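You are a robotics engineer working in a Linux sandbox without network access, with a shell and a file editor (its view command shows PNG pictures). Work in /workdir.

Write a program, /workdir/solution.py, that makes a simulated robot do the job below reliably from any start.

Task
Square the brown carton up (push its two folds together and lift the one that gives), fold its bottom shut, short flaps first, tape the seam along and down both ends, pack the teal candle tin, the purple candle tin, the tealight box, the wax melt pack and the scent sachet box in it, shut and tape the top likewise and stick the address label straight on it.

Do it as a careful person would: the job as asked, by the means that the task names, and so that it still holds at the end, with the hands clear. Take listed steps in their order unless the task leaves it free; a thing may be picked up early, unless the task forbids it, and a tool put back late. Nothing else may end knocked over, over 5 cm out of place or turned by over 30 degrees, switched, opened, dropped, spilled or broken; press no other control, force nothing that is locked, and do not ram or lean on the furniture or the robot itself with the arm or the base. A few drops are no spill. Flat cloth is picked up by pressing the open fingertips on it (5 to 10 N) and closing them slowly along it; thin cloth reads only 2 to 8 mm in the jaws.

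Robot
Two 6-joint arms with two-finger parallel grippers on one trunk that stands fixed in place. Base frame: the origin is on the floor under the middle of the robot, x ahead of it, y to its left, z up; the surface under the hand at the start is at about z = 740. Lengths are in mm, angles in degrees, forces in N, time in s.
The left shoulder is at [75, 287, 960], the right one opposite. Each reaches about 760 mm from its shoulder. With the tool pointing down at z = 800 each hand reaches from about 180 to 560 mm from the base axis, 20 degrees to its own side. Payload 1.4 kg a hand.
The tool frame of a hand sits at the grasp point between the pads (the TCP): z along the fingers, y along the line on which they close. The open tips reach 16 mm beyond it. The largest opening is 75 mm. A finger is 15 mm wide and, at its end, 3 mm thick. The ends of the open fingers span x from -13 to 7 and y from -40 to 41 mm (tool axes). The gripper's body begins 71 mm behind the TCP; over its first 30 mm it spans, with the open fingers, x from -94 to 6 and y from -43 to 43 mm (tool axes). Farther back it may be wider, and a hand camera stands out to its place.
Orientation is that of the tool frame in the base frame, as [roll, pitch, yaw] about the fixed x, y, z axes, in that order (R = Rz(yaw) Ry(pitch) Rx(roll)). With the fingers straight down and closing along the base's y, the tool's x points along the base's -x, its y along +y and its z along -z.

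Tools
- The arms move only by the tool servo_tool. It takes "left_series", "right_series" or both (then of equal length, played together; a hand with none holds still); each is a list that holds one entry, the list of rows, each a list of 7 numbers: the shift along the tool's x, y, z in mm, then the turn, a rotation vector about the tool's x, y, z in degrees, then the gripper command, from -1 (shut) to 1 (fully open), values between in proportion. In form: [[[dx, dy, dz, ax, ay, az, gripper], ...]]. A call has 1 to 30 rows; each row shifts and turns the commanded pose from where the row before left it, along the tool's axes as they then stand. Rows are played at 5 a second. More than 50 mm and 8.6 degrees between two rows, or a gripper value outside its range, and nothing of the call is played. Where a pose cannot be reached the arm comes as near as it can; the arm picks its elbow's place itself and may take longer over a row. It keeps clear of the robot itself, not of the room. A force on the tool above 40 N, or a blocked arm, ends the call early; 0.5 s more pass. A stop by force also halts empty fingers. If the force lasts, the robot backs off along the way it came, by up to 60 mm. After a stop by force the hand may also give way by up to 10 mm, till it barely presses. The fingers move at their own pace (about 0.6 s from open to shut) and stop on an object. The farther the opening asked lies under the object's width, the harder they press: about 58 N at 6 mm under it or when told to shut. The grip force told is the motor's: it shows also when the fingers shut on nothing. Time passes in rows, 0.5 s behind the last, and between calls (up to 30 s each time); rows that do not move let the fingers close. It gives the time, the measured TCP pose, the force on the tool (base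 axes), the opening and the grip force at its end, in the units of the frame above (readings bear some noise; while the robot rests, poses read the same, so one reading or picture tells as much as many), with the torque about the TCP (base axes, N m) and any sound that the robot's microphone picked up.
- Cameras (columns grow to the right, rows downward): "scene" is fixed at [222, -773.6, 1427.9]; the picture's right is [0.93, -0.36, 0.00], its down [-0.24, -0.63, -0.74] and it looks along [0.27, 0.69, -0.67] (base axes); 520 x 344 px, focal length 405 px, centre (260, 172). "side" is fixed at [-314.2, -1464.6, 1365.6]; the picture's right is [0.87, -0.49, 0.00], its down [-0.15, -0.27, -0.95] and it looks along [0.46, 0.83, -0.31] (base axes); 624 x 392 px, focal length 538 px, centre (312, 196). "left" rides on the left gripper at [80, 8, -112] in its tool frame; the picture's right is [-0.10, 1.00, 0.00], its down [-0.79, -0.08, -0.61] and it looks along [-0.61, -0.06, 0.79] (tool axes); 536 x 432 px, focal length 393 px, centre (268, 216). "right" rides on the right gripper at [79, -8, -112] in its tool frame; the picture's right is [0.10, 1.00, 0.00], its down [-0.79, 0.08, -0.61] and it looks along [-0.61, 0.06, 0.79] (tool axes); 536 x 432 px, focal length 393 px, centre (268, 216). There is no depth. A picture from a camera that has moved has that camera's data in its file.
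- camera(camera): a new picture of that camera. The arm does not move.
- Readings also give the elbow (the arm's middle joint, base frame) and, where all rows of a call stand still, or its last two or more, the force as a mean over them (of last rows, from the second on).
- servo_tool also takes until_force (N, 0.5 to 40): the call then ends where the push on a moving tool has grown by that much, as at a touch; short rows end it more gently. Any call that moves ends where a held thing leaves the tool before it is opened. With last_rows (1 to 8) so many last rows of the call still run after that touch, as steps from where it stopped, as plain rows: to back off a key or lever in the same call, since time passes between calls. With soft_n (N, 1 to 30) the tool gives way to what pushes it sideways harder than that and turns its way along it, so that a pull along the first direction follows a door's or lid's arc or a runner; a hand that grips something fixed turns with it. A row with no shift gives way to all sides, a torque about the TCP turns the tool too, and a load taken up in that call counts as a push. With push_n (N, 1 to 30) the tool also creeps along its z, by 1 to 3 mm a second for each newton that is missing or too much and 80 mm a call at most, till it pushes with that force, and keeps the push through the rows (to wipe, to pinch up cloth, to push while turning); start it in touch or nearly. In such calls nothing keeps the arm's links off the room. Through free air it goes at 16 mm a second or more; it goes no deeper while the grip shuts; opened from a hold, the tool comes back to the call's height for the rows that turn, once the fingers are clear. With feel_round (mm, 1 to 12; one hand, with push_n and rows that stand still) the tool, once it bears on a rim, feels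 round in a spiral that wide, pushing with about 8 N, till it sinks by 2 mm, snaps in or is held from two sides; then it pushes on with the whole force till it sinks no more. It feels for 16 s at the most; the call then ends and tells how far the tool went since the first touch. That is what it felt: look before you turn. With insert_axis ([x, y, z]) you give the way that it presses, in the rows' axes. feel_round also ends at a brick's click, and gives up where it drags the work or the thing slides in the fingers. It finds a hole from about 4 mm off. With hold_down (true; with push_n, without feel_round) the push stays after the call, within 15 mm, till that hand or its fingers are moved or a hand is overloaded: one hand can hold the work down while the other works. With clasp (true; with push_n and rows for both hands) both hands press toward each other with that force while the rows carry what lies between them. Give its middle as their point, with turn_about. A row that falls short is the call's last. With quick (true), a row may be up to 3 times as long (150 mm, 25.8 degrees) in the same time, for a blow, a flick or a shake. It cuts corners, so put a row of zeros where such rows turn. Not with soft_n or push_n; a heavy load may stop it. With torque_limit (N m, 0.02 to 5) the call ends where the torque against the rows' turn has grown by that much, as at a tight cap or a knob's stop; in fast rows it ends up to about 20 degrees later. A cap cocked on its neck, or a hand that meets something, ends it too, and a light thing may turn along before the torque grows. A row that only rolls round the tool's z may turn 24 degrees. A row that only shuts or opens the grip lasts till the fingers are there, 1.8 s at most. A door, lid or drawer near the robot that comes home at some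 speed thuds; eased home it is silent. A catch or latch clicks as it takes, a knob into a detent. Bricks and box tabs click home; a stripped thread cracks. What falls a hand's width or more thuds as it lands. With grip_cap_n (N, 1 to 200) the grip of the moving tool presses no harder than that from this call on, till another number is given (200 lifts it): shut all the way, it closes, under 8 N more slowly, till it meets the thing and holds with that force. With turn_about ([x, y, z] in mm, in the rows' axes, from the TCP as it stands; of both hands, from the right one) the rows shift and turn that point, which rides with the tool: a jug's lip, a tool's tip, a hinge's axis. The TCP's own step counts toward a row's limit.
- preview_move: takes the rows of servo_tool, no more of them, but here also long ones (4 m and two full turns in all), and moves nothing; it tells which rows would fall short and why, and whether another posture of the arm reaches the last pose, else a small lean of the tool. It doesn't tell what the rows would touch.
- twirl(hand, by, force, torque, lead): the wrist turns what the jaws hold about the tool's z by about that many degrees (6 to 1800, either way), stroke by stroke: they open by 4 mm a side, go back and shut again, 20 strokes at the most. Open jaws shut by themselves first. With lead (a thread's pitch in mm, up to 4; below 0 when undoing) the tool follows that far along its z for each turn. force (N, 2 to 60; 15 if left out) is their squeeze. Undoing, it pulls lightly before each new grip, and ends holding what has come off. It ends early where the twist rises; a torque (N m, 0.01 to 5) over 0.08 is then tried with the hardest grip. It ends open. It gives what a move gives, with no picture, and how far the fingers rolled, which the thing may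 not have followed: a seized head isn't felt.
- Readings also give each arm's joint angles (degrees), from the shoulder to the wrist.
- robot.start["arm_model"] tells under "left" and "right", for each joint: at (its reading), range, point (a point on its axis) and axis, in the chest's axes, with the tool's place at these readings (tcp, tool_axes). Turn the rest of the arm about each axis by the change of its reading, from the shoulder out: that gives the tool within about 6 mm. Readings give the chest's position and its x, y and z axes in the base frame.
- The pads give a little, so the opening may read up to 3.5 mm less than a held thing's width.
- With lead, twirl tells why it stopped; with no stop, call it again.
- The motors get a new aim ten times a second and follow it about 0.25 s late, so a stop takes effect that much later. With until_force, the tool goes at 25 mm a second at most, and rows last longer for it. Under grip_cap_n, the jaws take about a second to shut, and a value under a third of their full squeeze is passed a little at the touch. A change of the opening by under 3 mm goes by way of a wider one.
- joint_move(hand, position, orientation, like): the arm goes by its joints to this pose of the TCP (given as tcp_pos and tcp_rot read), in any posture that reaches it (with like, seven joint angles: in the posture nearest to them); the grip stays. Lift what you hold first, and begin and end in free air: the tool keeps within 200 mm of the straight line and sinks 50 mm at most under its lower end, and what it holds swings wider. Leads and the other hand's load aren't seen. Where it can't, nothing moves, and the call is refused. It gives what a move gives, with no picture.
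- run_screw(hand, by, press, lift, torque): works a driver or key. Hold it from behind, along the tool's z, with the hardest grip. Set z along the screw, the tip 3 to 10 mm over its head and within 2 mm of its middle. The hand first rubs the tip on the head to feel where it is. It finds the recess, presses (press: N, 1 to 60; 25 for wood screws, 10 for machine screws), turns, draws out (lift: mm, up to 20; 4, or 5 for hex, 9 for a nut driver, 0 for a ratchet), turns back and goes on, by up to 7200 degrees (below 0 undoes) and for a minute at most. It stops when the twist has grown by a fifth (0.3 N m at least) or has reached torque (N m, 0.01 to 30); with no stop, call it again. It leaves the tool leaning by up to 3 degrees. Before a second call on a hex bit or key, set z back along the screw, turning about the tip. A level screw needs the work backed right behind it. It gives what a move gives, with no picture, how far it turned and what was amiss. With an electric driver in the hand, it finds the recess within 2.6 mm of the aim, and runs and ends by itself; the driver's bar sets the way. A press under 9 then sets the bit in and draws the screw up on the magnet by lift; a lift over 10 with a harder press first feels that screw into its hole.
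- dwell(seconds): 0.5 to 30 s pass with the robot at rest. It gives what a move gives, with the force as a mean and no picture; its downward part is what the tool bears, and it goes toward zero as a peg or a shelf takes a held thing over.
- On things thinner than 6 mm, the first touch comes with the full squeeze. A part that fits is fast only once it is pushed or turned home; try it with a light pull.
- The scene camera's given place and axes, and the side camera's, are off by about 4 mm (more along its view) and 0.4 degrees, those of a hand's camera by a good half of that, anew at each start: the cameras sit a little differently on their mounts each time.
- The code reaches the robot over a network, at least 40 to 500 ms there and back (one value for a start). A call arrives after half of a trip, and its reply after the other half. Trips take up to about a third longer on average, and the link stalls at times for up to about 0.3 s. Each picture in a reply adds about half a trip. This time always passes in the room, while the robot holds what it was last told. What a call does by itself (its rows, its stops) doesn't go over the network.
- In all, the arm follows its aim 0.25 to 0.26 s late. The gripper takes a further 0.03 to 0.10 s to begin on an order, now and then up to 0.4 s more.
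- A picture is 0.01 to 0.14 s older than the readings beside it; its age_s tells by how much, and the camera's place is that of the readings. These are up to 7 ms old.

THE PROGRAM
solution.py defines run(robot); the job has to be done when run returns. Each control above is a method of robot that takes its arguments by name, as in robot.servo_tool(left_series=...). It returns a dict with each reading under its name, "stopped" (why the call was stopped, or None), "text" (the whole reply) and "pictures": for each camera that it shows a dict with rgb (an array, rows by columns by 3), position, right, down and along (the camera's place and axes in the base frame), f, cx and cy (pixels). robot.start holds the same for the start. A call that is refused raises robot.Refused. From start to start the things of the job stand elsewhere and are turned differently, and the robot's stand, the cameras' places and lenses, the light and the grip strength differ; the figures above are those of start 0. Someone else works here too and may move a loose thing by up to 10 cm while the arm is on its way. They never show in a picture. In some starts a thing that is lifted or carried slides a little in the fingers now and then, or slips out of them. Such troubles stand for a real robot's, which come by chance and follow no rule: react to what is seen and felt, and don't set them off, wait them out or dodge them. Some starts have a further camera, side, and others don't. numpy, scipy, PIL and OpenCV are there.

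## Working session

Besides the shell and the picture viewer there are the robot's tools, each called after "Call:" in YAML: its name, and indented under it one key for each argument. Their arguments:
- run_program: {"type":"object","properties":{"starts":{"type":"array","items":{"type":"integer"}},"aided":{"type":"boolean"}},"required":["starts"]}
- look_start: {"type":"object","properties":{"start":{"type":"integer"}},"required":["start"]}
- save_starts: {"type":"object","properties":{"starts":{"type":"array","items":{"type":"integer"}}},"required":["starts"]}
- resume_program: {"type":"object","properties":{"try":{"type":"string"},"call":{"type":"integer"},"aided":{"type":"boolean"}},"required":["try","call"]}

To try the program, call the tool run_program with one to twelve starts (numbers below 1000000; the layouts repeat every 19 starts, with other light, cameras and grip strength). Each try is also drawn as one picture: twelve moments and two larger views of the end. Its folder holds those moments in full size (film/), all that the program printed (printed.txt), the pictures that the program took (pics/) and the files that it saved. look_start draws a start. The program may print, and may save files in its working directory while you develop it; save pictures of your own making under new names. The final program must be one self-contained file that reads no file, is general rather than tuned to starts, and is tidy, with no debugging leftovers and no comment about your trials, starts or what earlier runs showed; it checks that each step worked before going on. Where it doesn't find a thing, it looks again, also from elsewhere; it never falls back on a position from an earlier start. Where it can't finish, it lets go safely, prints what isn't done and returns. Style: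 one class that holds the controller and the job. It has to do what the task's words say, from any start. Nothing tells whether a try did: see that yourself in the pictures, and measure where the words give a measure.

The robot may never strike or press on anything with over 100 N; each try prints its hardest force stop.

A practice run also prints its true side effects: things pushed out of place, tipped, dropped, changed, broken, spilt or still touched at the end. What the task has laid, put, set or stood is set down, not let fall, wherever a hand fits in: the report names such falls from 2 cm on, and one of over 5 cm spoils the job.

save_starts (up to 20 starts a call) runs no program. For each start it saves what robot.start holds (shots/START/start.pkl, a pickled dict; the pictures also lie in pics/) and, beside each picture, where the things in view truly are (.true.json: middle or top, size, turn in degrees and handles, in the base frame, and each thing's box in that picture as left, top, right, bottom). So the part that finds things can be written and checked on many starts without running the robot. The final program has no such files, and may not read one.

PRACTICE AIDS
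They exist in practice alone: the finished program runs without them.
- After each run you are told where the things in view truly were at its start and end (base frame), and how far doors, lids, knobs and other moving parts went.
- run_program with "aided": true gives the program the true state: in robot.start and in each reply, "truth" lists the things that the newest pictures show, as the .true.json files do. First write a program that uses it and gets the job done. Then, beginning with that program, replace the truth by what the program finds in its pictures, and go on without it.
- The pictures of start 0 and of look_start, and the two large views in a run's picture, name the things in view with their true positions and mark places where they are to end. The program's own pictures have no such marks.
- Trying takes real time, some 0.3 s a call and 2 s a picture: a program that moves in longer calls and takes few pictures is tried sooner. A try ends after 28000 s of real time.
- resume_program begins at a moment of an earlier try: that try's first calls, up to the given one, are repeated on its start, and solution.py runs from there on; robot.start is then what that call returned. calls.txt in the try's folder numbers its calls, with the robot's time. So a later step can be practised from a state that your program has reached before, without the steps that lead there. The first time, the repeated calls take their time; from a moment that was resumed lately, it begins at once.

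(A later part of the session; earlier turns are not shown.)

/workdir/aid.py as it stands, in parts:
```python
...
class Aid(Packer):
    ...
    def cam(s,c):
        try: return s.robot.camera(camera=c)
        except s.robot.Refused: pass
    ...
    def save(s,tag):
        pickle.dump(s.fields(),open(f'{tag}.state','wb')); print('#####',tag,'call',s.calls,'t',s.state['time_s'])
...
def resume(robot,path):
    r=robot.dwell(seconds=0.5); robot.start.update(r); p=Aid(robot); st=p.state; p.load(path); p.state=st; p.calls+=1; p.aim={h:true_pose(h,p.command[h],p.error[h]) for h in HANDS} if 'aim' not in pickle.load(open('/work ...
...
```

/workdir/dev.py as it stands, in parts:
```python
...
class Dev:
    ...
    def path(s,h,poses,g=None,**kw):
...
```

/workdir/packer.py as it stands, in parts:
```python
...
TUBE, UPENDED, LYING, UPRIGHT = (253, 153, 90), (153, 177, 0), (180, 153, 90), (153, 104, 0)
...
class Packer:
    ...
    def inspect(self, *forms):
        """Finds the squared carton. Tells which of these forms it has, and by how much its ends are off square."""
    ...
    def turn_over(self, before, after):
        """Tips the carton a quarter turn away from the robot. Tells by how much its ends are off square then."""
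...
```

```bash
cd /workdir && cat src/c_survey.py src/a_sight.py
```

```text
    # Sight

    def look(self, camera):
        """A new view of a camera: its picture in hue, saturation and brightness, and what the robot hides in it."""
        picture = self.robot.camera(camera=camera)['pictures'][camera]
        view = SimpleNamespace(
            name=camera, focus=picture['f'], centre=vec(picture['cx'], picture['cy']) - 0.5, patches={},
            stated=(vec(*picture['position']), np.array([picture[key] for key in ('right', 'down', 'along')]).T),
            tool=self.reading(camera) if camera in HANDS else None)
        view.camera = true_camera(view, self.error[camera])
        rgb = cv2.GaussianBlur(np.float32(picture['rgb']), (0, 0), 0.7)
        height, width = rgb.shape[:2]
        spots = cast(view, np.stack(np.meshgrid(np.arange(0, width, 4), np.arange(0, height, 4)), -1), TABLE)
        coarse = rgb[::4, ::4]
        table = ((np.abs(spots - (480, -130, TABLE)) < (220, 520, 1)).all(-1) & (np.abs(coarse.max(-1) - 160) < 75)
                 & (coarse.min(-1) > 0.75 * coarse.max(-1)))
        greys = self.grey.setdefault(camera, [])
        if table.mean() > 0.1 or not greys:
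            greys.append(np.median(coarse[table], 0) if table.any() else vec(150, 150, 150))
        view.hsv = cv2.cvtColor(np.float32(rgb / np.median(greys, 0)), cv2.COLOR_RGB2HSV)
        hidden, near = np.zeros((2, height, width), np.uint8)
        for hand in HANDS:
            centres, radii = hull(hand, self.joints(hand), self.width(hand))
            depths = ((centres - view.camera[0]) @ view.camera[1])[:, 2]
            for pixel, depth, radius in zip(np.round(project(view, centres)).astype(int), depths, radii):
                if depth > radius + 15:
                    cv2.circle(near, pixel.tolist(), int(view.focus * (radius + 18) / depth), 1, -1)
                    if radius > 25 and hand != camera:
                        cv2.circle(hidden, pixel.tolist(), int(view.focus * (radius + 8) / depth), 1, -1)
        hidden |= cv2.morphologyEx(near & coloured(view, 'black'), cv2.MORPH_OPEN, np.ones((5, 5)))
        view.clear = ndimage.distance_transform_cdt(np.pad(hidden == 0, 1))[1:-1, 1:-1]
        return view

    def calibrate(self, views):
        """Finds the things, and the errors of arms and cameras that make all views agree on their places."""
        sights = []
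        for name, (colour, parts) in self.shapes.items():
            found = consensus(views, colour, parts, self.behind)
            if found:
                self.places[name] = found[0][1]
                sights += [(view, name, rim(view, colour, placed(parts, place), 5)) for view, place in found]
        self.adjust(views, sights)
        sights = []
        for name, place in self.places.items():
            colour, parts = self.shapes[name]
            for view in views:
                agreed, share = match([view], colour, placed(parts, place))
                if agreed > 0.5 and share > 0.2:
                    sights.append((view, name, rim(view, colour, placed(parts, place), 3)))
        self.adjust(views, sights)

    def adjust(self, views, sights):
        """Refines errors and places so that each (view, thing, rim) fits."""
        values = {**self.error, **self.places}
        ends = np.cumsum([len(value) for value in values.values()])
        spans = {name: slice(end - len(values[name]), end) for name, end in zip(values, ends)}
        known = {}

        def residuals(numbers):
            keys = [(k, *numbers[spans[view.name]], *numbers[spans[name]]) for k, (view, name, _) in enumerate(sights)]
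            for key, (view, name, pixels) in zip(keys, sights):
                if key not in known:
                    view.camera = true_camera(view, numbers[spans[view.name]])
                    known[key] = misfit(view, pixels[::len(pixels) // 40 + 1],
                                        placed(self.shapes[name][1], numbers[spans[name]]))
            return np.concatenate([known[key] for key in keys])

        places = np.concatenate(list(self.places.values()))
        spread = np.concatenate([ARM_SPREAD, ARM_SPREAD, SCENE_SPREAD]) / 10
        numbers = refine(residuals, np.concatenate(list(values.values())), np.concatenate([0 * spread, places]),
                         np.concatenate([spread, np.full(len(places), 20)]), 7)
        for name, span in spans.items():
            (self.error if name in self.error else self.places)[name] = numbers[span]
        for view in views:
            view.camera = true_camera(view, self.error[view.name])

    def peek(self, hand, target, distance=380, stance=(0, 15, 0)):
        """Takes a hand to where its camera sees a point, and looks. The stance's yaw counts from the arm's heading."""
        toward = heading(target - vec(60, 300 * SIDE[hand], 0))

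        def make(yaw, pitch, roll, away):
            rot = tool(toward + yaw, pitch, roll)
            return {hand: (target - rot @ CAMERA - away[..., None] * (rot @ SIGHT), rot)}

        ranges = [(value - span, value, value + span) for value, span in zip((*stance, distance), (50, 35, 35, 130))]
        numbers, mark = self.plan(make, ranges, self.obstacles())
        if mark > 0.4:
            self.gather({hand: spelled(make, numbers)[hand][0]}, self.grip[hand])
        return self.look(hand)

    def park(self, hand):
        home = vec(90, 570 * SIDE[hand], 980), tool(80 * SIDE[hand])
        if apart(self.aim[hand], home)[0] > 5:
            self.travel(hand, home)

    def note(self, name, place):
        """Takes note of where a thing lies."""
        self.places[name] = place = np.array(place, float)
        rot = rz(place[2])
        self.blocks[name] = [block(rot @ (part.min(0) + part.max(0)) / 2 + vec(*place[:2], TABLE), rot,
                                   np.ptp(part, axis=0) / 2) for part in BULK.get(name, self.shapes[name][1])]

    def find_poster(self, views):
        """Finds the poster by the bright edge of its foot."""
        x, y, yaw = np.meshgrid(np.arange(540, 880, 7), np.arange(-450, -60, 20), np.arange(-15, 16, 3))
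        rots = rz(yaw.reshape(-1, 1))
        feet = np.stack([x.ravel(), y.ravel(), np.full(x.size, TABLE)], -1)
        lines = feet[:, None] + np.linspace(-210, 210, 22)[:, None] * rots[..., 1]
        best = brightening(views, lines, 9 * rots[..., 0]).argmax()
        foot, board = feet[best], rots[best, 0] @ ry(18)
        self.behind = foot[0] + 50
        self.blocks['poster'] = [block(foot + board @ vec(75, 0, 130), board, (80, 230, 190))]
        self.blocks['decor'] = [block(foot + vec(200, 0, 0), np.eye(3), (80, 1200, 130)),
                                block(foot + vec(260, 0, 0), np.eye(3), (50, 1200, 600))]

    def find_edges(self, views):
        """Finds the table's front and left edges."""
        spots = np.array([self.places[name][:2] for name in GOODS])
        xs, ys = np.arange(120, spots[:, 0].min() - 20, 4), np.arange(spots[:, 1].max() + 25, 700, 4)
        lines = np.stack(np.meshgrid(xs, np.linspace(-650, 300, 60), TABLE, indexing='ij'), -1)[:, :, 0]
        steps = brightening(views, lines, vec(5, 0, 0))
        self.front = xs[steps > 0.6 * steps.max()].max() if steps.max() > 0 else xs[-1]
        lines = np.stack(np.meshgrid(self.front + np.linspace(20, 500, 40), ys, TABLE), -1)[:, :, 0]
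        steps = np.abs(brightening(views, lines, vec(0, -5, 0)))
        self.left_edge = ys[steps >= 0.6 * steps.max()].min()

    def survey(self):
        """Finds all things and calibrates arms and cameras on them."""
        self.blocks['unknown'] = [block((500, 0, TABLE), np.eye(3), (400, 900, 85)),
                                  block((800, -200, TABLE), np.eye(3), (220, 600, 340))]
        for hand in HANDS:
            self.park(hand)
        views = [self.look('scene')]
        self.find_poster(views)
        seen = {name: consensus(views, *shape, self.behind) for name, shape in self.shapes.items()}
        seen = {name: vec(*found[0][1][:2], TABLE) for name, found in seen.items() if found}
        goods = np.median([seen[name] for name in GOODS if name in seen] + [vec(self.behind - 300, 120, TABLE)], 0)
        middle = seen.get(CARTON, vec(self.behind - 320, -260, TABLE))
        right = seen.get(GUN, vec(self.behind - 250, -570, TABLE))
        between = (goods + middle) / 2
        for hand, looks in (('left', ((goods, (0, 10, 0)), (goods, (75, 0, 0)), (goods, (-70, 5, 0)),
                                      (goods, (20, 20, 35)), (between, (-10, 15, -30)), (between, (30, 30, 0)))),
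                            ('right', ((right, (0, 15, 0)), (middle, (-70, 0, 0)), (middle, (10, 10, 30)),
                                       (between, (70, 5, 0)), (goods, (0, 35, 0)), (between, (-20, 15, -30))))):
            views += [self.peek(hand, target, stance=stance) for target, stance in looks]
            self.park(hand)
        self.calibrate(views)
        self.find_poster(views)
        for name in self.shapes:
            if name not in self.places:
                self.seek(name)
        self.find_edges(views)
        del self.blocks['unknown']
        self.places[CARTON][2] = wrap(self.places[CARTON][2] + 90, 180) - 90
        self.places[LABEL][2] = wrap(self.places[LABEL][2], 180)
        for name, place in self.places.items():
            self.note(name, place)

    def spot(self, name, views):
        """Takes note of a thing if the views show it, be it near its last place or elsewhere."""
        colour, parts = self.shapes[name]
        last = self.places.get(name)
        for guess in ([] if last is None else [last]) + [None]:
            if guess is None:
                found = consensus(views, colour, parts, self.behind)
                if not found:
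                    return False
                guess = found[0][1]
            place = fit(views, colour, lambda place: placed(parts, place), guess, (18, 8, 4))
            agreed, share = match(views, colour, placed(parts, place))
            if agreed > 0.62 and share > 0.25:
                if name != GUN and last is not None:
                    place[2] = last[2] + wrap(place[2] - last[2], 180)
                self.note(name, place)
                return True
        return False

    def approach(self, name, make, ranges, solid, touched, width, cameras=('scene',)):
        """Plans paths at a thing, takes the hands to their beginnings and looks whether it is still there.

        solid and touched are functions that give the blocks. Returns the numbers for make.
        """
        sure = name == CARTON and self.holding
        for _ in range(5):
            before = self.places[name]
            numbers, mark = self.plan(make, ranges, solid(), touched(), width)
            if mark < -0.6:
                raise Failed(f'there is no room for the hands at the {name}')
            self.gather({hand: path[0] for hand, path in spelled(make, numbers).items()}, width)
            if sure:
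                return numbers
            if not self.spot(name, [self.look(camera) for camera in cameras]):
                self.seek(name)
                sure = np.abs(self.places[name] - before).max() < 15
            elif np.abs(self.places[name] - before).max() < 15:
                return numbers
        raise Failed(f'the {name} does not stay in its place')

    def seek(self, name):
        """Looks for a thing from one lookout after the other, the nearest to its last place first."""
        last = self.places.get(name, vec(450, -570 if name == GUN else 100))[:2]
        for hand, target in sorted(LOOKOUTS, key=lambda lookout: np.linalg.norm(lookout[1] - last)):
            if self.held[hand] is None:
                view = self.peek(hand, vec(*target, TABLE), 450)
                for free in HANDS:
                    if self.held[free] is None:
                        self.park(free)
                if self.spot(name, [view, self.look('scene')]):
                    return
        raise Failed(f'the {name} is not to be found')


def prism(length, width, low, high, middle=(0, 0)):
    """The corners of an upright box."""
    return np.array([[middle[0] + x * length / 2, middle[1] + y * width / 2, z]
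                     for x in (-1, 1) for y in (-1, 1) for z in (low, high)])


def drum(radius, low, high, middle=(0, 0)):
    """Points round the two rims of an upright cylinder."""
    return np.array([[middle[0] + radius * cos(angle), middle[1] + radius * sin(angle), z]
                     for angle in range(0, 360, 15) for z in (low, high)])


def carton(across, top, long, skew):
    """The corners of the squared carton, with the long flaps on its walls folded in by an angle and its ends skew."""
    corners = prism(2 * HALF_LONG, across, 0, top)
    if long < 90:
        corners = np.vstack([corners, prism(2 * HALF_LONG, across - 2 * FLAP * sin(long), top, top + FLAP * cos(long))])
    return corners @ np.array([[1, 0, 0], [sin(skew), cos(skew), 0], [0, 0, 1]])


def placed(parts, place):
    """The parts of a thing that stands on the table at place: x, y and yaw."""
    return [part @ rz(place[2]).T + vec(place[0], place[1], TABLE) for part in parts]


def corrected(pose, error):
    """A pose turned and shifted in its own axes."""
    return pose[0] + pose[1] @ error[3:], pose[1] @ Rotation.from_rotvec(error[:3], degrees=True).as_matrix()


def true_pose(hand, pose, error):
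    """Where a tool truly is that reads this pose, given the errors of its six joints and of its mount."""
    joints = inverse(hand, pose)
    return corrected(forward(hand, joints + error[:6])[0], error[6:]) if slack(joints) > -90 else pose


def read_pose(hand, pose, error):
    """What a tool reads that truly has this pose."""
    joints = inverse(hand, corrected(pose, -error[6:]))
    return forward(hand, joints - error[:6])[0] if slack(joints) > -90 else pose


def true_camera(view, error):
    """The pose of a view's camera, given the error of its arm or of its mount."""
    if view.name not in HANDS:
        return corrected(view.stated, error)
    pos, rot = true_pose(view.name, view.tool, error)
    change = rot @ view.tool[1].T
    return pos + change @ (view.stated[0] - view.tool[0]), change @ view.stated[1]


def project(view, spots):
    """Where points show in a view, as columns and rows."""
    local = (spots - view.camera[0]) @ view.camera[1]
    return view.centre + view.focus * local[..., :2] / np.maximum(local[..., 2:], 10.0)


def cast(view, pixels, height):
    """Where the rays of these pixels come to a height."""
    pos, rot = view.camera
    rays = np.concatenate([(pixels - view.centre) / view.focus, np.ones(pixels.shape[:-1] + (1,))], -1) @ rot.T
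    return pos + rays * (height - pos[2]) / np.minimum(rays[..., 2:], -1e-3)


def sample(view, image, spots):
    """The values of an image at points of the room; nan where they are hidden or out of view."""
    columns, rows = np.moveaxis(np.round(project(view, spots)).astype(int), -1, 0)
    inside = (columns >= 0) & (columns < image.shape[1]) & (rows >= 0) & (rows < image.shape[0])
    columns, rows = columns * inside, rows * inside
    return np.where(inside & (view.clear[rows, columns] > 1), image[rows, columns], np.nan)


def brightening(views, lines, normals):
    """How much brighter the table is on one side of lines than on the other."""
    near, far = (np.array([sample(view, view.hsv[..., 2], lines + side * normals) for view in views])
                 for side in (1, -1))
    seen = np.isfinite(near + far)
    rise = np.where(seen, np.clip((near - far) / (near + far + 0.1), -0.12, 0.12), 0)
    return rise.sum((0, -1)) / (seen.sum((0, -1)) + 20)


def coloured(view, colour):
    """The mask of the pixels that have one of the COLOURS."""
    (first, last), (pale, strong), (dark, bright) = COLOURS[colour]
    hue, saturation, value = np.moveaxis(view.hsv, -1, 0)
    return (((hue - first) % 360 <= last - first) & (saturation >= pale) & (saturation <= strong)
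            & (value >= dark) & (value <= bright))


def patches(view, colour):
    """A colour's mask without holes, and its patches' outlines but for the stretches that are hidden."""
    if colour not in view.patches:
        mask = np.uint8(coloured(view, colour) & (view.clear > 0))
        mask = cv2.morphologyEx(mask, cv2.MORPH_OPEN, np.ones((2, 2)), anchor=(0, 0))
        mask = cv2.morphologyEx(np.roll(mask, (1, 1), (0, 1)), cv2.MORPH_CLOSE, np.ones((3, 3)))
        contours = sorted(cv2.findContours(mask, cv2.RETR_EXTERNAL, cv2.CHAIN_APPROX_NONE)[0], key=len)[::-1]
        cv2.drawContours(mask, contours, -1, 1, cv2.FILLED)
        outlines = [spots[view.clear[spots[:, 1], spots[:, 0]] > 3] for spots in (c[:, 0] for c in contours)]
        view.patches[colour] = mask, [spots[::len(spots) // 150 + 1] for spots in outlines if len(spots) > 12]
    return view.patches[colour]


def outside(pixels, spots):
    """How far pixels lie outside the convex hull of points; below 0 within it."""
    corners = spots[cv2.convexHull(np.float32(spots), returnPoints=False)[:, 0]]
    edges = np.roll(corners, -1, 0) - corners
    normals = edges[:, ::-1] * (1, -1) / (np.linalg.norm(edges, axis=1)[:, None] + 1e-9)
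    return (pixels @ normals.T - (corners * normals).sum(1)).max(1)


def misfit(view, pixels, parts):
    """How far the pixels of a patch's rim lie from the outline of a thing made of convex parts."""
    return np.min([outside(pixels, project(view, part)) for part in parts], 0) + 1.0


def magnification(view, parts):
    """Pixels to the mm."""
    return view.focus / max((parts[0].mean(0) - view.camera[0]) @ view.camera[1][:, 2], 60.0)


def rim(view, colour, parts, gate):
    """The pixels of a colour's outlines that lie within gate mm of a thing's outline."""
    pixels = np.vstack(patches(view, colour)[1] + [np.zeros((0, 2))])
    return pixels[np.abs(misfit(view, pixels, parts)) < gate * magnification(view, parts) + 1.5]


def refine(residuals, numbers, expected, spread, rounds):
    """The numbers that make the residuals (pixels) small but for strays, and keep near what is expected."""
    numbers = np.array(numbers, float)
    for _ in range(rounds):
        errors = residuals(numbers)
        slopes = np.array([residuals(numbers + step) - errors for step in 0.02 * np.eye(len(numbers))]) / 0.02
        weights = 1 / (1 + (errors / (1 + 2 * np.median(np.abs(errors)) if len(errors) else 1)) ** 2)
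        pull = 1 / np.broadcast_to(spread, len(numbers)) ** 2
        step = np.linalg.solve(slopes * weights @ slopes.T + np.diag(pull),
                               slopes * weights @ errors + pull * (numbers - expected))
        numbers -= step
        if np.abs(step).max() < 0.1:
            break
    return numbers


def fit(views, colour, shape, guess, gates=(30, 10, 4)):
    """The numbers, near a guess, for which shape gives the parts that match a colour's outlines."""
    numbers = guess
    for gate in gates:
        rims = [(view, rim(view, colour, shape(numbers), gate)) for view in views]

        def residuals(trial):
            parts = shape(trial)
            return np.concatenate([misfit(view, pixels, parts) for view, pixels in rims])

        numbers = refine(residuals, numbers, guess, 6.0, 5)
    return numbers


def match(views, colour, parts):
    """How well a thing agrees with a colour along its outline (1 at best), and the share of that which is seen."""
    inner, outer, share = [], [], 0.0
    for view in views:
        size = magnification(view, parts)
        outlines = [project(view, part) for part in parts]
        ring = []
        for spots in outlines:
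            corners = spots[cv2.convexHull(np.float32(spots), returnPoints=False)[:, 0]]
            closed = np.vstack([corners, corners[:1]])
            run = np.concatenate([[0], np.cumsum(np.linalg.norm(np.diff(closed, axis=0), axis=1))])
            stops = np.linspace(0, run[-1], 61)
            ring.append(np.stack([np.interp(stops, run, closed[:, k]) for k in (0, 1)], -1))
        middles = np.vstack([(spots[1:] + spots[:-1]) / 2 for spots in ring])
        steps = np.vstack([np.diff(spots, axis=0) for spots in ring])
        normals = steps[:, ::-1] * (1, -1) / (np.linalg.norm(steps, axis=1)[:, None] + 1e-9) * (1.5 + 3 * size)
        bare = np.min([outside(middles + normals, spots) for spots in outlines], 0) > 0
        columns, rows = np.round(np.stack([middles - normals, middles + normals])[:, bare]).astype(int).transpose(2, 0, 1)
        height, width = view.clear.shape
        columns, rows = np.clip(columns, 0, width - 1), np.clip(rows, 0, height - 1)
        seen = (view.clear[rows, columns] > 1).all(0)
        within, without = patches(view, colour)[0][rows, columns][:, seen]
        inner += list(within)
        outer += list(without)
        share += seen.mean()
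    return (np.mean(np.array(inner) > np.array(outer)) if inner else 0.0), share


def cover(view, colour, parts):
    """The share of a thing's inside that shows its colour; what is hidden counts half."""
    mask = patches(view, colour)[0]
    return np.mean([np.nan_to_num(sample(view, mask, (part + part.mean(0)) / 2), nan=0.5).mean() for part in parts])


def search(view, colour, parts):
    """The places at which a thing matches a patch of its colour in a view, each with a mark for the match."""
    found = []
    for pixels in patches(view, colour)[1][:6]:
        guesses = []
        for part in parts:
            middle = part.mean(0)
            spots = cast(view, pixels, TABLE + middle[2])
            centre = (spots.min(0) + spots.max(0)) / 2
            span = np.ptp(spots, axis=0).max() / np.ptp(part, axis=0).max()
            if 0.3 < span < 3 and 120 < centre[0] < 900 and -850 < centre[1] < 560:
                yaws = range(-180, 180, 10) if len(parts) > 1 else range(-90, 90, 15) if len(part) < 24 else [0]
                shifts = (-45, 0, 45) if np.ptp(part[:, 0]) > 300 else [0]
                guesses += [vec(*(centre - rz(yaw) @ middle)[:2], yaw) + (x, y, 0)
                            for yaw in yaws for x in shifts for y in shifts]

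        def cost(place):
            there = placed(parts, place)
            errors = np.abs(misfit(view, pixels, there)) / magnification(view, there)
            return np.minimum(errors, 30).mean() - 30 * cover(view, colour, there)

        if guesses:
            place = fit([view], colour, lambda place: placed(parts, place), min(guesses, key=cost), (30, 12, 5))
            agreed, share = match([view], colour, placed(parts, place))
            if agreed > 0.6 and share > 0.3:
                found.append((place, (agreed - 0.6) / 0.4 * share))
    return found


def consensus(views, colour, parts, behind):
    """The (view, place) finds of a thing that agree with each other, the most telling one first.

    What lies at a greater x than behind is no part of the job.
    """
    found = [(view, *find) for view in views for find in search(view, colour, parts) if find[0][0] < behind]
    if not found:
        return []
    spots = np.array([place[:2] for _, place, _ in found])
    marks = vec(*[mark for *_, mark in found]) ** 2
    gaps = np.linalg.norm(spots[:, None] - spots, axis=-1)
    best = found[(marks * (1 + 3 * np.exp(-(gaps / 45) ** 2) @ marks)).argmax()][1]
    period = 360 if len(parts) > 1 else 180 if len(parts[0]) < 24 else 1
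    agreeing = {}
    for view, place, mark in sorted(found, key=lambda find: (find[1] is not best, -find[2])):
        if np.linalg.norm((place - best)[:2]) < 60 and abs(wrap(place[2] - best[2], period)) < 15:
            agreeing.setdefault(id(view), (view, place))
    return list(agreeing.values())


# Each thing's colour and its convex parts
TEAL, PURPLE, TEALIGHTS, WAX, SACHET = ('teal candle tin', 'purple candle tin', 'tealight box', 'wax melt pack',
                                        'scent sachet box')
CARTON, GUN, LABEL = 'carton', 'tape gun', 'label'
GOODS = (TEAL, PURPLE, TEALIGHTS, WAX, SACHET)
SHAPES = {TEAL: ('teal', [drum(26, 0, 38)]), PURPLE: ('purple', [drum(26, 0, 38)]),
          TEALIGHTS: ('yellow', [prism(82, 42, 0, 36)]), WAX: ('pink', [prism(90, 46, 0, 24)]),
          SACHET: ('green', [prism(60, 40, 0, 22)]), CARTON: ('brown', [prism(362, 250, 0, 9)]),
          GUN: ('red', [drum(37, 50, 52, (35, 8)), prism(131, 21, 12, 41, (-91, -18))]),
          LABEL: ('white', [prism(102, 62, 74, 75)])}
# The room that things take up, where that is more than their colour shows
BULK = {GUN: [prism(116, 116, 0, 58, (35, 8)), prism(131, 24, 0, 42, (-91, -18)), prism(110, 70, 0, 54, (112, -32))],
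        LABEL: [prism(122, 120, 0, 75, (35, 0)), prism(100, 60, 72, 77)]}
LOOKOUTS = [('left', (330, 300)), ('left', (560, 300)), ('left', (700, 120)), ('right', (640, -80)),
            ('right', (330, -30)), ('right', (560, -620)), ('right', (350, -620)), ('right', (450, -300))]
```

```bash
cd /workdir && cat aid.py; cat tools/l.sh tools/tp.sh tools/build.sh; cat tools/dry.py; cat tools/t.py; ls; ls runs | tail -20
```

```text
"development wrapper: truth, logging, saved state"
import sys,os,builtins,pickle,traceback,time
sys.path.insert(0,'/workdir')
from packer import *
import packer,dev
from dev import f0,f1,ypr
np.set_printoptions(precision=1,suppress=True,linewidth=170)
print=dev.print
def draw(v,sets,colour=(0,255,0)):
    im=v.rgb[:,:,::-1].copy(); im[v.clear==0]//=2
    for parts in sets:
        for part in parts:
            if ((part-v.camera[0])@v.camera[1])[:,2].min()>10: cv2.polylines(im,[cv2.convexHull(np.int32(np.round(project(v,part)*16)))],True,colour,1,cv2.LINE_AA,4)
    return im[::-1,::-1].copy() if v.name in HANDS else im
def near(r):
    H=[]
    for h in HANDS:
        pose=(vec(*r[h+'_tcp_pos']),Rotation.from_euler('xyz',r[h+'_tcp_rot'],degrees=True).as_matrix()); H.append(hull(h,inverse(h,pose),r[h+'_grip_width']))
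    (a,ra),(b,rb)=H; D=np.linalg.norm(a[:,None]-b,axis=-1)-ra[:,None]-rb; i,j=np.unravel_index(D.argmin(),D.shape)
    open('/workdir/view/meets.txt','a').write(repr([r[h+k] for h in HANDS for k in('_tcp_pos','_tcp_rot','_grip_width')])+'\n')
    return f'gap {D.min():.0f} balls {i-len(a)},{j-len(b)}'
class Aid(Packer):
    def __init__(s,robot):
        s.T={}; s.calls=0; s.views=[]; s.last=[]
        class R:
            start=robot.start; Refused=robot.Refused
            def __getattr__(_,k):
                def f(**kw):
                    r=getattr(robot,k)(**kw); s.calls+=1; s.keep(r)
                    if k=='camera': s.pic=r['pictures'][kw['camera']]
                    if r.get('stopped'): print('  STOP',s.calls,r['stopped'])
                    for kk,v in r.items():
                        if 'out of reach' in kk: print('  !!',s.calls,kk[:5],v[:90],near(r) if 'other arm' in v else '')
                        if 'heard' in kk and 'rip' not in v: print('  sound',s.calls,v)
                    return r
                return f
        super().__init__(R()); s.keep(robot.start)
    def keep(s,r):
        if r.get('truth'):
            s.last=r['truth']
            for t in r['truth']:
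                n=t['name']
                if n=='candle tin':
                    d=[(np.linalg.norm(np.subtract(s.T[k]['centre'],t['centre']))+abs(wrap(s.T[k]['yaw']-t['yaw']))*.2 if k in s.T else 45,k) for k in('tin0','tin1')]; n=min(d)[1]
                s.T[n]=t
    def cam(s,c):
        try: return s.robot.camera(camera=c)
        except s.robot.Refused: pass
    def look(s,c):
        v=super().look(c); v.rgb=s.pic['rgb']; v.call=s.calls; s.views.append(v); return v
    def dump(s,tag):
        "pickles the views taken since the last dump"
        for v in s.views: v.patches={}
        pickle.dump((s.views,s.fields()),open(f'{tag}.views','wb')); s.views=[]
    def fields(s): return {k:v for k,v in s.__dict__.items() if k not in('robot','views','pic')}
    def save(s,tag):
        pickle.dump(s.fields(),open(f'{tag}.state','wb')); print('#####',tag,'call',s.calls,'t',s.state['time_s'])
    def load(s,path): s.__dict__.update(pickle.load(open('/workdir/runs/'+path+'.state','rb')))
    def tr(s):
        o=[]
        W={t['name'].split()[2]:t for t in s.last if t['name'].endswith(' wall')}
        if VERB[0] and W and not any(t['name']=='brown carton' for t in s.last):
            n,t=list(W.items())[0]; o.append(f"{n}{f0(t['centre'])}a{np.degrees(np.arcsin(abs(t['axis'][2]))):.0f}")
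        for t in s.last:
            n=t['name']
            if n=='brown carton': o.append(f"C{f0(t['centre'])}y{t['yaw']:.0f}t{t['tilt']}")
            elif n=='red tape gun' and t['centre'][2]>775: o.append(f"G{f0(t['centre'])}t{t['tilt']}")
            elif 'moves' in t and 'carton' in n and abs(t['now'])>3: o.append(''.join(w[0] for w in n.replace('back','k').split()[2:])+f"={t['now']:.0f}")
        return ' '.join(sorted(o))
    def log(s,tag,*a):
        print(s.calls,tag,*a,*[h[0].upper()+f0(s.tip(h))+f0(s.force(h)) for h in HANDS if abs(s.tip(h)[1])<540 or s.tip(h)[0]>130],s.tr())
def main(f):
    def run(robot):
        try: f(robot)
        except Exception: print(traceback.format_exc(limit=-2)); builtins.print('EXC')
    return run
def why(p,hand,path,solid,touched=(),width=0,other=None):
    q=inverse(hand,(np.array([x[0] for x in path]),np.array([x[1] for x in path]))); c,r=p.hull(hand,q,width)
    o=[f'{hand} slack {slack(q).min():.0f}@{slack(q).argmin()} q{q[slack(q).argmin()].round()}']
    names={id(b):n for n,B in p.blocks.items() for b in B}
    for nm,B,k0 in (('solid',solid,0),('touched',touched,len(r)-BEHIND)):
        if not len(B) or np.isnan(q).any(): continue
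        D=np.array([[clearance(c[:,k:k+1],r[k:k+1],[b]) for k in range(k0,len(r))] for b in B]); i=np.unravel_index(D.argmin(),D.shape)
        o.append(f'{nm} {D.min():.0f} {names.get(id(B[i[0]]),i[0])} ball {i[1]+k0-len(r)} moment {i[2]}')
    q2=p.joints(OTHER[hand])[None] if other is None else inverse(OTHER[hand],(np.array([x[0] for x in other]),np.array([x[1] for x in other])))
    g=spacing((c,r),p.hull(OTHER[hand],q2,None if other is None else width)); o.append(f'gap {g.min():.0f}@{g.argmin()}')
    return '; '.join(o)
def _plan(s,make,ranges,solid,touched=(),width=None,*a,**k):
    t=time.process_time(); x,mark=Packer.plan(s,make,ranges,solid,touched,width,*a,**k); who=make.__qualname__.split('.')[1]
    if who not in('peek','carrying') or mark<0.6: print(s.calls,'plan',who,f'{mark:.2f}',x.round(),f'{time.process_time()-t:.1f}s')
    if mark<0.4:
        paths=spelled(make,x)
        for h in paths: print('    why',why(s,h,paths[h],solid,touched,width,paths.get(OTHER[h])))
    return x,mark
Aid.plan=_plan
def _spot(s,name,views):
    b=s.places.get(name); ok=Packer.spot(s,name,views); c,parts=s.shapes[name]
    if ok:
        pl=s.places[name]; a,sh=match(views,c,placed(parts,pl))
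        print(s.calls,'spot',name,f0(pl),'moved',None if b is None else f0(pl-b),f'{a:.2f} {sh:.2f}','err',s.err(name))
    else: print(s.calls,'spot',name,'FAILED')
    for v in views:
        if hasattr(v,'rgb'): cv2.imwrite(f'v{v.call:03d}_{v.name}.jpg',draw(v,[placed(parts,s.places[name])] if name in s.places else []))
    return ok
Aid.spot=_spot
def _err(s,name):
    pl=s.places[name]
    if 'tin' in name: T=[t for k,t in s.T.items() if k.startswith('tin')]; t=min(T,key=lambda t:np.linalg.norm(t['centre'][:2]-pl[:2])) if T else None
    else: t=s.T.get({CARTON:'brown carton',GUN:'red tape gun',LABEL:'address label'}.get(name,name))
    if t is None: return None
    c=vec(*t['centre']); y=t['yaw']+90*(name==LABEL)
    if name==CARTON:
        if s.shapes[name][1][0][:,2].max()<20:
            if t not in s.last: return '?'
            c=c+rz(y)@vec(78.5,-2,0)
        else:
            W={t['name'].split()[2]:t for t in s.last if t['name'].endswith(' wall')}
            if 'left' in W and 'right' in W: a,b=(vec(*W[k]['centre']) for k in('left','right')); c=(a+b)/2; y=heading(b-a)
            elif 'back' in W and t in s.last: c=(c+W['back']['centre'])/2
            else: return '?'
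    return f0([*(pl[:2]-c[:2]),0 if 'tin' in name else wrap(pl[2]-y,180)])
Aid.err=_err
def resume(robot,path):
    r=robot.dwell(seconds=0.5); robot.start.update(r); p=Aid(robot); st=p.state; p.load(path); p.state=st; p.calls+=1; p.aim={h:true_pose(h,p.command[h],p.error[h]) for h in HANDS} if 'aim' not in pickle.load(open('/workdir/runs/'+path+'.state','rb')) else p.aim; return p
VERB=[0]
def _play(s,paths,*a,**k):
    if VERB[0]==2 and len(paths)==2 and len(paths['left'])>3:
        for goals in zip(*paths.values()):
            r=_play(s,{h:[g] for h,g in zip(paths,goals)},*a,**k)
        return r
    r=Packer.play(s,paths,*a,**k)
    if VERB[0]: print('   ',s.calls,*[h[0].upper()+f0(s.tip(h))+'lag'+f1(s.lag(h))+f0(s.force(h)) for h in paths],s.tr())
    return r
Aid.play=_play
#!/bin/bash
# usage: l.sh run [more grep -v] [width]: logs without hand positions
tools/logs.sh $1 "^  File|^      |^    [~^]|^\$|levels|plan shove 1${2:+|$2}" 400 | sed -E 's/ [LR]\([^)]*\)\([^)]*\)//g; s/np.float64//g' | cut -c1-${3:-170}
#!/bin/bash
cd /workdir; tools/l.sh $1 | sed -E 's/ (lbf|rbf|kw|lw|rw|fbf|kbf)=[0-9]+//g; s/ G\(.*//; s/ +/ /g' | tail -${2:-60}; python3 - <<X
import cv2,sys,glob
sys.path.insert(0,'tools')
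from mont import mont
f=sorted(glob.glob('runs/$1_*/pics/*.png'))
a=[cv2.resize(cv2.imread(k)[110:240,150:290],None,fx=3.3,fy=3.3,interpolation=cv2.INTER_CUBIC) if 'scene' in k else cv2.imread(k)[::-1,::-1].copy() for k in f[-3:]]
mont(a,'view/a.png',3,0.8)
X
#!/bin/bash
cd /workdir; cat src/[a-y]_*.py > packer.py
"plans on a saved state with the kinematic stand-in"
import sys; sys.path.insert(0,'/workdir'); sys.path.insert(0,'/workdir/tools')
import aid,dev,builtins
from aid import *
from fake import Fake
aid.print=print=builtins.print
class Dry(Aid):
        st=pickle.load(open('/workdir/runs/'+path+'.state','rb'))
        r=Fake(17,dict(st['command'])); Packer.__init__(s,r); s.__dict__.update(st); s.state=r.start; s.state['stopped']=None; r.s['stopped']=None
    def look(s,c): return None
    def spot(s,n,v): return True
    def log(s,*a): pass
    def cam(s,c): pass
    def feel(s,steps,count,give): return {h:s.tip(h)+(17 if np.abs(steps[h][2])<1 else 9)*steps[h]/np.linalg.norm(steps[h]) for h in steps}
import sys; sys.path.insert(0,'/workdir/tools')
from dry import *
np.set_printoptions(precision=2)
p=Dry('064_start17/taped')
p.mount=vec(-42,180,-15); p.roller=(ROLLER - GUN_GRIP) @ tool(*p.mount[1:])
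R=rz(p.places[CARTON][2])
def K(a,h,l):
    pose=p.taping(a,h,l); L=levers('right',inverse('right',pose),p.on_carton(a,0,h))@R
    return np.linalg.inv(1000*L.T@(L/STIFFNESS[:,None]))
for tag,row,got in (('064',(120,-55,0,-5,0),(113,-1,-55)),('064',(120,-20,0,-5,-1),(114,2,-21)),('064',(78,14,8,-2,5),(57,2,5)),('064',(0,14,20,-2,5),(-19,3,5)),('064',(-60,14,35,-2,5),(-78,7,6)),
   ('065',(115,-45,0,-3,0),(113,2,-45)),('065',(73,14,8,0,4.5),(71,-4,9)),('065',(0,14,35,0,5),(-2,0,8)),('065',(-94,14,68,0,4),(-98,3,10)),('065',(-112,-12,68,1.5,0),(-114,0,-7)),('065',(-112,-45,68,3,0),(-110,-3,-37))):
    k=K(*row[:3]); print(tag,row,vec(row[3],0,-row[4])+k@(vec(row[0],0,row[1])-got),'C',np.linalg.inv(k).round(1).tolist())
__pycache__
aid.py
dev.py
kin.py
packer.py
pics
runs
shots
solution.py
src
start0
tools
view
051_start17
052_start17
053_start17
054_start17
055_start17
056_start17
057_start17
058_start17
059_start9
060_start17
061_start17
062_start17
063_start17
064_start17
065_start17
066_start17
067_start17
068_start17
069_start17
070_start17
```

```bash
cd /workdir && cat > solution.py <<'E'
import sys; sys.path.insert(0,'/workdir')
from aid import *
@main
def run(robot):
    p=resume(robot,'070_start17/taped')
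    p.inspect((153,177,90))
    p.turn_over((153,177,90),LYING)
    p.save('lying'); p.cam('scene')
    p.turn_over(LYING,UPRIGHT)
    p.save('upright'); p.cam('scene')
E
cat tools/logs.sh; cat dev.py; python3 tools/lay.py | head -40
```

```text
#!/bin/bash
# usage: logs.sh run [grep -v pattern] [width]
for d in /workdir/runs/$1_*; do echo "== $(basename $d)"; grep -v -E "${2:-^$}" $d/log.txt | cut -c1-${3:-170}; done
import numpy as np, pickle, cv2
from scipy.spatial.transform import Rotation as Rot
from kin import *
np.set_printoptions(precision=1,suppress=True,linewidth=170)
import builtins
def print(*a,**k):
    with open('log.txt','a') as f: builtins.print(*a,**k,file=f)
def f0(v): return '('+' '.join(f'{x:.0f}' for x in v)+')'
def f1(v): return '('+' '.join(f'{x:.1f}' for x in v)+')'
def pose(r,h):
    return np.array(r[h+'_tcp_pos'],float), Rot.from_euler('xyz', r[h+'_tcp_rot'], degrees=True).as_matrix()
def ang(R0,R1): return np.degrees(Rot.from_matrix(R0.T@R1).magnitude())
def ypr(R):
    a=Rot.from_matrix(R@DOWN).as_euler('ZYX',degrees=True); return np.array([a[0],-a[1],a[2]])
def dense(p0,R0,p1,R1,step=35,a=7):
    rv=Rot.from_matrix(R0.T@R1).as_rotvec()
    n=int(max(1,np.ceil(np.linalg.norm(p1-p0)/step),np.ceil(np.degrees(np.linalg.norm(rv))/a)))
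    return [(p0+(p1-p0)*(i+1)/n,R0@Rot.from_rotvec(rv*(i+1)/n).as_matrix()) for i in range(n)]
def torows(p0,R0,poses,g):
    rows=[]
    for p,R in poses:
        rows.append([*map(float,R0.T@(p-p0)),*map(float,Rot.from_matrix(R0.T@R).as_rotvec(degrees=True)),float(g)]); p0,R0=p,R
    return rows
class Dev:
    def __init__(s,robot):
        s.robot=robot; s.r=robot.start; s.g={h:(1 if s.r[h+'_grip_width']>70 else -1) for h in('left','right')}; s.n=0; s.showgun=False; s.cmd={}
    def st(s,h,tag=''):
        r=s.r; p,R=pose(r,h)
        ex=[(k,v) for k,v in r.items() if not k.startswith(('left_','right_','chest','truth','pictures','text','time_s','stopped','arm_model')) and 'joints allow' not in k]
        print(f"{s.n} {h[0]} {tag} p{f1(p)} {f0(ypr(R))} F{f0(r.get(h+'_mean force',r[h+'_wrist_force']))} w{r[h+'_grip_width']:.1f}",r['stopped'] or '',ex or '')
    def rows(s,h,rows,**kw):
        s.n+=1; s.r=s.robot.servo_tool(**{h+'_series':[rows]},**kw); return s.r
    def go(s,h,p,R,g=None,step=35,**kw):
        if g is not None: s.g[h]=g
        p0,R0=pose(s.r,h); P=dense(p0,R0,np.array(p,float),R,step)
        m=min(margin(h,*x) for x in P)
        if m<0: print('  !! margin',m)
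        rows=torows(p0,R0,P,s.g[h])
        for i in range(0,len(rows),30): s.rows(h,rows[i:i+30],**kw)
        s.st(h,f'go {np.array(p,float)}')
    def jm(s,h,p,R):
        s.n+=1; s.cmd[h]=(np.array(p,float),R); s.r=s.robot.joint_move(hand=h,position=[float(x) for x in p],orientation=[float(x) for x in Rot.from_matrix(R).as_euler('xyz',degrees=True)]); s.st(h,f'jm {np.array(p,float)}')
    def cam(s,c):
        s.n+=1; s.c=s.robot.camera(camera=c); s.truth=s.c.get('truth'); return s.c['pictures'][c]
    def tr(s,r=None,keys=('wall','flap')):
        T=(r or s.r).get('truth') or []
        o=[]
        for t in T:
            n=t['name']
            if n=='brown carton': o.append(f"C{f0(t['centre'])}y{t['yaw']:.0f}t{t['tilt']}")
            elif n=='red tape gun': o.append(f"G{f0(t['centre'])}y{t['yaw']:.0f}t{t['tilt']}h{f0(t['handles'][0])}") if s.showgun else None
            elif 'moves' in t: o.append(''.join(w[0] for w in n.split()[2:]).replace('bbf','kbf').replace('btf','ktf')+f"={t['now']:.0f}")
        print('     ',' '.join(sorted(o)))
    def path(s,h,poses,g=None,**kw):
        if g is not None: s.g[h]=g
        p0,R0=pose(s.r,h) if s.cmd.get(h) is None else s.cmd[h]
        P=[];a,b=p0,R0
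        step=kw.pop('step',35)
        for p,R in poses:
            P+=dense(a,b,np.array(p,float),R,step); a,b=np.array(p,float),R
        m=min(margin(h,*x) for x in P)
        if m<0: print('  !! margin',m)
        rows=torows(p0,R0,P,s.g[h])
        for i in range(0,len(rows),30):
            s.rows(h,rows[i:i+30],**kw)
            if s.r['stopped']: break
        s.cmd[h]=(a,b)
        if s.r['stopped'] or any('out of reach' in k for k in s.r): s.cmd[h]=None
        s.st(h,f0(a))
        with open('raw.pkl','ab') as f: pickle.dump((h,s.cmd[h],{k:v for k,v in s.r.items() if k!='pictures'}),f)
    def mv(s,h,p,R,g=None,**kw): s.path(h,[(p,R)],g,**kw)
    def thing(s,n,r=None):
        for t in (r or s.r).get('truth') or []:
            if t['name'].endswith(n): return t
    def both(s,tl,tr,n=None,**kw):
        out={}; cur={h:(s.cmd.get(h) or pose(s.r,h)) for h in('left','right')}; T={'left':tl,'right':tr}
        n=n or max(len(dense(*cur[h],*T[h],kw.get('step',35))) for h in T); kw.pop('step',0)
        for h in T:
            (p0,R0),(p1,R1)=cur[h],T[h]; rv=Rot.from_matrix(R0.T@R1).as_rotvec()
            P=[(p0+(p1-p0)*(i+1)/n,R0@Rot.from_rotvec(rv*(i+1)/n).as_matrix()) for i in range(n)]
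            m=min(margin(h,*x) for x in P)
            if m<0: print('  !! margin',h,m)
            out[h+'_series']=[torows(p0,R0,P,s.g[h])]; s.cmd[h]=T[h]
        s.n+=1; s.r=s.robot.servo_tool(**out,**kw)
        if s.r['stopped']: s.cmd={}
        for k,v in s.r.items():
            if 'out of reach' in k: print('  !!',k[:5],v); s.cmd[k.split()[0]]=None
        s.st('left',f0(tl[0])); s.st('right',f0(tr[0]))
K=np.array([340,370,350,17,13,10.])
def tip(p,R): return np.array(p,float)-16*R[:,2]
def loaded(h,p,R,F,at=(0,0,16)):
    q=ik(h,p,R); J=jac(h,q,at)
    return fk(h,q+np.degrees(J[:3].T@np.array(F,float)/K))
import os
def variant(): return int(os.getcwd().split('start')[-1].split('_')[0])//19
ROLLER=np.array([141.5,-50.5,0])
def gunR(a,lam):
    s,c=np.sin(np.radians(lam)),np.cos(np.radians(lam))
    return rz(a)@np.array([[s,c,0],[0,0,-1],[-c,s,0]])
def guntool(pr,a,lam,beta,gx):
    G=gunR(a,lam); return np.array(pr,float)+G@(np.array([gx,-17,0])-ROLLER), G@E(180,beta)
def lookat(h,eye,at):
    "tool pose whose camera stands at eye and looks at a point"
    s=1 if h=='left' else -1
    d=np.array(at,float)-eye; d/=np.linalg.norm(d)
    R=E(np.degrees(np.arctan2(d[1],d[0])),np.degrees(np.arccos(-d[2]))-25)
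    return np.array(eye,float)-R@[80,8*s,-112],R
def wrench(h,p,R,loads):
    "pose to command so that the tool rests at (p,R) while it exerts the forces [(point,force)] (base frame)"
    q=ik(h,p,R); t=np.zeros(6)
    for at,F in loads: t+=jac(h,q,R.T@(np.array(at,float)-p))[:3].T@np.array(F,float)
    return fk(h,q+np.degrees(t/K))
def gunpose(pr,a,lam,beta,gx,F=(0,0,0),w=3.5):
    p,R=guntool(pr,a,lam,beta,gx); G=gunR(a,lam)
    return wrench('right',p,R,[(np.array(pr,float)+G@(np.array([15,-5,0])-ROLLER),(0,0,w)),(pr,F)])
def truegun(g,Rguess):
    "roller centre and frame from centre, handle and the guessed frame"
    c=np.array(g['centre']); h=np.array(g['handles'][0]); v=(h-c)/np.linalg.norm(h-c)
    u=Rguess@np.array([-94,-17,0.]); u/=np.linalg.norm(u); ax=np.cross(u,v)
    G=Rot.from_rotvec(ax/max(np.linalg.norm(ax),1e-9)*np.arcsin(np.linalg.norm(ax))).as_matrix()@Rguess
    return c+G@ROLLER,G
def rel(T):
    o=[]
    for t in T or []:
        n=t['name']
        if n=='brown carton inside': o.append(f"in{f0(t['top'])}y{t['yaw']:.0f}")
    return ' '.join(o)
0 cam (222 -773 1427) cart(469 -276 -90) tape(501 -584 24) labe(563 68 -2) teal(451 22 11) wax (431 267 -58) scen(311 -8 -95) (322 179) (620 -54)
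1 cam (4 -747 1588) cart(403 -242 -69) labe(553 -14 -30) teal(344 69 -67) wax (256 222 -105) scen(466 188 -145) (433 64) (584 137)
2 cam (83 -830 1491) labe(466 10 0) teal(497 -110 -101) wax (379 208 -154) scen(230 93 160) (361 0) (392 83)
3 cam (212 -1146 1671) cart(315 -273 -103) tape(378 -592 14) labe(408 43 2) teal(321 30 119) wax (260 268 -99) scen(470 159 -96) (203 81) (323 153)
4 cam (133 -751 1443) cart(409 -213 -83) labe(616 110 0) teal(471 39 -153) wax (498 151 86) scen(598 215 3) (600 313) (682 -23)
5 cam (79 447 1656) cart(488 -352 -65) tape(619 -646 2) labe(603 8 -3) teal(380 -17 123) wax (415 96 -93) scen(516 105 50) (479 -50) (374 222)
6 cam (127 -751 1466) cart(368 -189 -81) labe(575 28 18) teal(418 120 -86) wax (321 178 166) scen(493 245 130) (275 85) (393 316)
7 cam (50 341 1715) cart(526 -332 -72) tape(555 -617 26) labe(691 -37 24) teal(492 -45 -58) wax (751 139 -56) scen(617 195 -44) (579 43) (469 71)
8 cam (281 -817 1462) cart(463 -236 -96) tape(476 -504 24) labe(600 90 -26) teal(452 130 -43) wax (630 242 -130) scen(510 219 -8) (335 19) (444 324)
9 cam (32 -676 1960) cart(334 -226 -85) tape(484 -563 27) labe(586 162 -8) teal(387 107 85) wax (412 224 83) scen(397 337 -169) (482 55) (619 -39)
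10 cam (-47 -1194 1926) cart(478 -173 -92) labe(655 173 -31) teal(473 101 103) wax (558 201 87) scen(385 169 -153) (380 279) (554 394)
11 cam (-229 -644 1928) cart(424 -220 -123) labe(516 110 0) teal(432 309 -101) wax (538 231 -24) scen(255 154 80) (301 254) (277 49)
12 cam (155 617 1673) cart(414 -149 -102) tape(565 -497 0) labe(592 104 0) teal(436 209 96) wax (335 241 2) scen(550 281 -16) (444 102) (323 333)
13 cam (63 -820 1442) labe(611 42 -8) teal(327 -3 46) wax (429 202 -166) scen(589 201 57) (467 68) (310 189)
14 cam (-10 355 1767) cart(443 -388 -59) tape(495 -622 11) labe(566 -66 10) teal(369 125 148) wax (336 30 4) scen(562 -214 -70) (467 -19) (298 -95)
15 cam (-268 688 2264) cart(386 -244 -61) labe(548 -41 2) teal(304 9 46) wax (543 140 146) scen(240 149 168) (445 243) (330 120)
16 cam (339 537 1726) cart(476 -312 -99) labe(705 -1 -23) teal(465 17 -87) wax (639 165 175) scen(605 58 131) (580 -56) (412 159)
17 cam (243 -1111 1777) cart(521 -353 -90) labe(666 -40 0) teal(378 59 87) wax (459 -36 -107) scen(629 112 145) (574 -93) (519 170)
18 cam (216 -728 1515) cart(406 -263 -78) labe(475 99 -18) teal(266 140 94) wax (308 250 126) scen(411 284 141) (363 43) (592 -39)
```

Call:
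resume_program:
  try: "070_start17"
  call: 316
  aided: true

```text
start 17: the program ran to its end; ended at 726 s after 41 calls; force stops 0; side effects: none; picture: runs/071_start17/film.png
truly, at the start (base frame, mm): brown carton middle [523.0, -275.0, 742.0], turned -90.0 degrees; candle tin middle [574.0, -93.0, 759.0], turned 18.0 degrees; brown carton inside top [478.0, -275.0, 818.0], turned -90.0 degrees; candle tin middle [519.0, 170.0, 759.0], turned 50.0 degrees; tealight box middle [378.0, 59.0, 758.0], turned 87.0 degrees; wax melt pack middle [459.0, -36.0, 752.0], turned -107.0 degrees; scent sachet box middle [629.0, 112.0, 751.0], turned 145.0 degrees; address label middle [666.0, -40.0, 815.0], turned -90.0 degrees; brown carton left bottom flap middle [438.0, -245.0, 748.0], turned to 0.0 degrees (shut 90.0, open 0.0); brown carton front bottom flap middle [434.0, -275.0, 742.0], turned to 0.0 degrees (shut 90.0, open 0.0); brown carton left wall middle [523.0, -245.0, 748.0], turned to 2.0 degrees (shut 90.0, open 0.0); brown carton back bottom flap middle [434.0, -425.0, 751.0], turned to 0.0 degrees (shut 90.0, open 0.0); brown carton left top flap middle [608.0, -245.0, 748.0], turned to 0.0 degrees (shut 90.0, open 0.0); brown carton right bottom flap middle [438.0, -455.0, 744.0], turned to -0.0 degrees (shut 90.0, open 0.0); brown carton back wall middle [523.0, -425.0, 751.0], turned to 178.0 degrees (shut 90.0, open 0.0); brown carton front top flap middle [612.0, -275.0, 742.0], turned to 0.0 degrees (shut 90.0, open 0.0)
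truly, at the end (base frame, mm): brown carton middle [525.0, -89.0, 792.0], turned -59.0 degrees; candle tin middle [564.0, 274.0, 759.0], turned 19.0 degrees; candle tin middle [519.0, 170.0, 759.0], turned 50.0 degrees; tealight box middle [413.0, 164.0, 758.0], turned 160.0 degrees; wax melt pack middle [422.0, 262.0, 752.0], turned -14.0 degrees; scent sachet box middle [629.0, 112.0, 751.0], turned 145.0 degrees; address label middle [666.0, -40.0, 815.0], turned -90.0 degrees; red tape gun middle [399.0, -616.0, 769.0], turned 31.0 degrees
truly, parts that move: brown carton left bottom flap turns from 90 (shut) to 0 (open) degrees: 0 at the start, 0 to 97.4 on the way, 94.4 at the end; brown carton front bottom flap turns from 90 (shut) to 0 (open) degrees: 0 at the start, 0 to 90.5 on the way, 90.3 at the end; brown carton left wall turns from 90 (shut) to 0 (open) degrees: 2 at the start, 2 to 87.4 on the way, 87.4 at the end; brown carton back bottom flap turns from 90 (shut) to 0 (open) degrees: 0 at the start, 0 to 90.4 on the way, 90.2 at the end; brown carton left top flap turns from 90 (shut) to 0 (open) degrees: 0 at the start, -0.1 to 0 on the way, -0.1 at the end; brown carton right bottom flap turns from 90 (shut) to 0 (open) degrees: -0 at the start, -0 to 91.6 on the way, 90.6 at the end; brown carton back wall turns from 90 (shut) to 0 (open) degrees: 178 at the start, 92.5 to 178 on the way, 92.6 at the end; brown carton front top flap turns from 90 (shut) to 0 (open) degrees: 0 at the start, -13.8 to 2.2 on the way, -1.3 at the end
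```

```bash
cd /workdir && tools/l.sh 071 '' 220; ls runs/071_start17 runs/071_start17/pics | head -60
```

```text
== 071_start17
321 inspect (153, 177, 90) [ 456.3 -126.5  -52.     2.6] [0.9 0.9] C(396 -176 866)y-54t90
321 plan shove 0.82 [ 0. 39.  6.  1. 35. -4. 35.] 0.8s
324 spot carton (453 -129 -53) moved (-3 -3 -1) 0.95 0.33 err (-7 4 1)
330 met (-0.1 2.5) C(400 -181 866)y-52t90 fbf=90 kbf=90 lbf=97 lw=87 rbf=91 rw=87
331 clasped 1.4 C(400 -181 871)y-53t92 fbf=90 kbf=90 lbf=97 lw=87 rbf=91 rw=87
332 shoved 2.5 C(496 -110 895)y-57t180 fbf=90 kbf=90 lbf=96 lw=87 rbf=91 rw=87
333 released C(497 -110 895)y-57t180 fbf=90 kbf=90 lbf=96 lw=87 rbf=91 rw=87
339 inspect (180, 153, 90) [ 464.4 -130.1  -55.2   -1.5] [0.9 0.9 0.6 0.6] C(497 -110 895)y-57t180
##### lying call 339 t 679.0
340 plan stand_up 1.00 [-13.  40.] 0.1s
343 spot carton (462 -126 -56) moved (-2 4 -1) 0.98 0.90 err (-36 -14 0)
345 pinched 2.7 C(498 -107 896)y-56t180 fbf=90 ftf=-14 lbf=96 lw=87 rbf=91 rw=87
348 up C(525 -87 806)y-59t91 fbf=90 lbf=94 lw=87 rw=87
349 down C(526 -90 795)y-59t90 fbf=90 lbf=94 lw=87 rw=87
356 inspect (153, 104, 0) [ 456.9 -124.3  -57.2   -1.9] [0.9 0.9 0.5 0.5] C(525 -89 792)y-59t90
##### upright call 356 t 725.1
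runs/071_start17:
calls.txt
film
film.png
log.txt
lying.state
pics
printed.txt
s318_scene.jpg
s320_left.jpg
s336_scene.jpg
s338_left.jpg
s353_scene.jpg
s355_left.jpg
solution.py
upright.state
v324_scene.jpg
v343_scene.jpg

runs/071_start17/pics:
368_scene.json
368_scene.png
370_left.json
370_left.png
374_scene.json
374_scene.png
386_scene.json
386_scene.png
388_left.json
388_left.png
390_scene.json
390_scene.png
393_scene.json
393_scene.png
403_scene.json
403_scene.png
405_left.json
405_left.png
407_scene.json
407_scene.png
```

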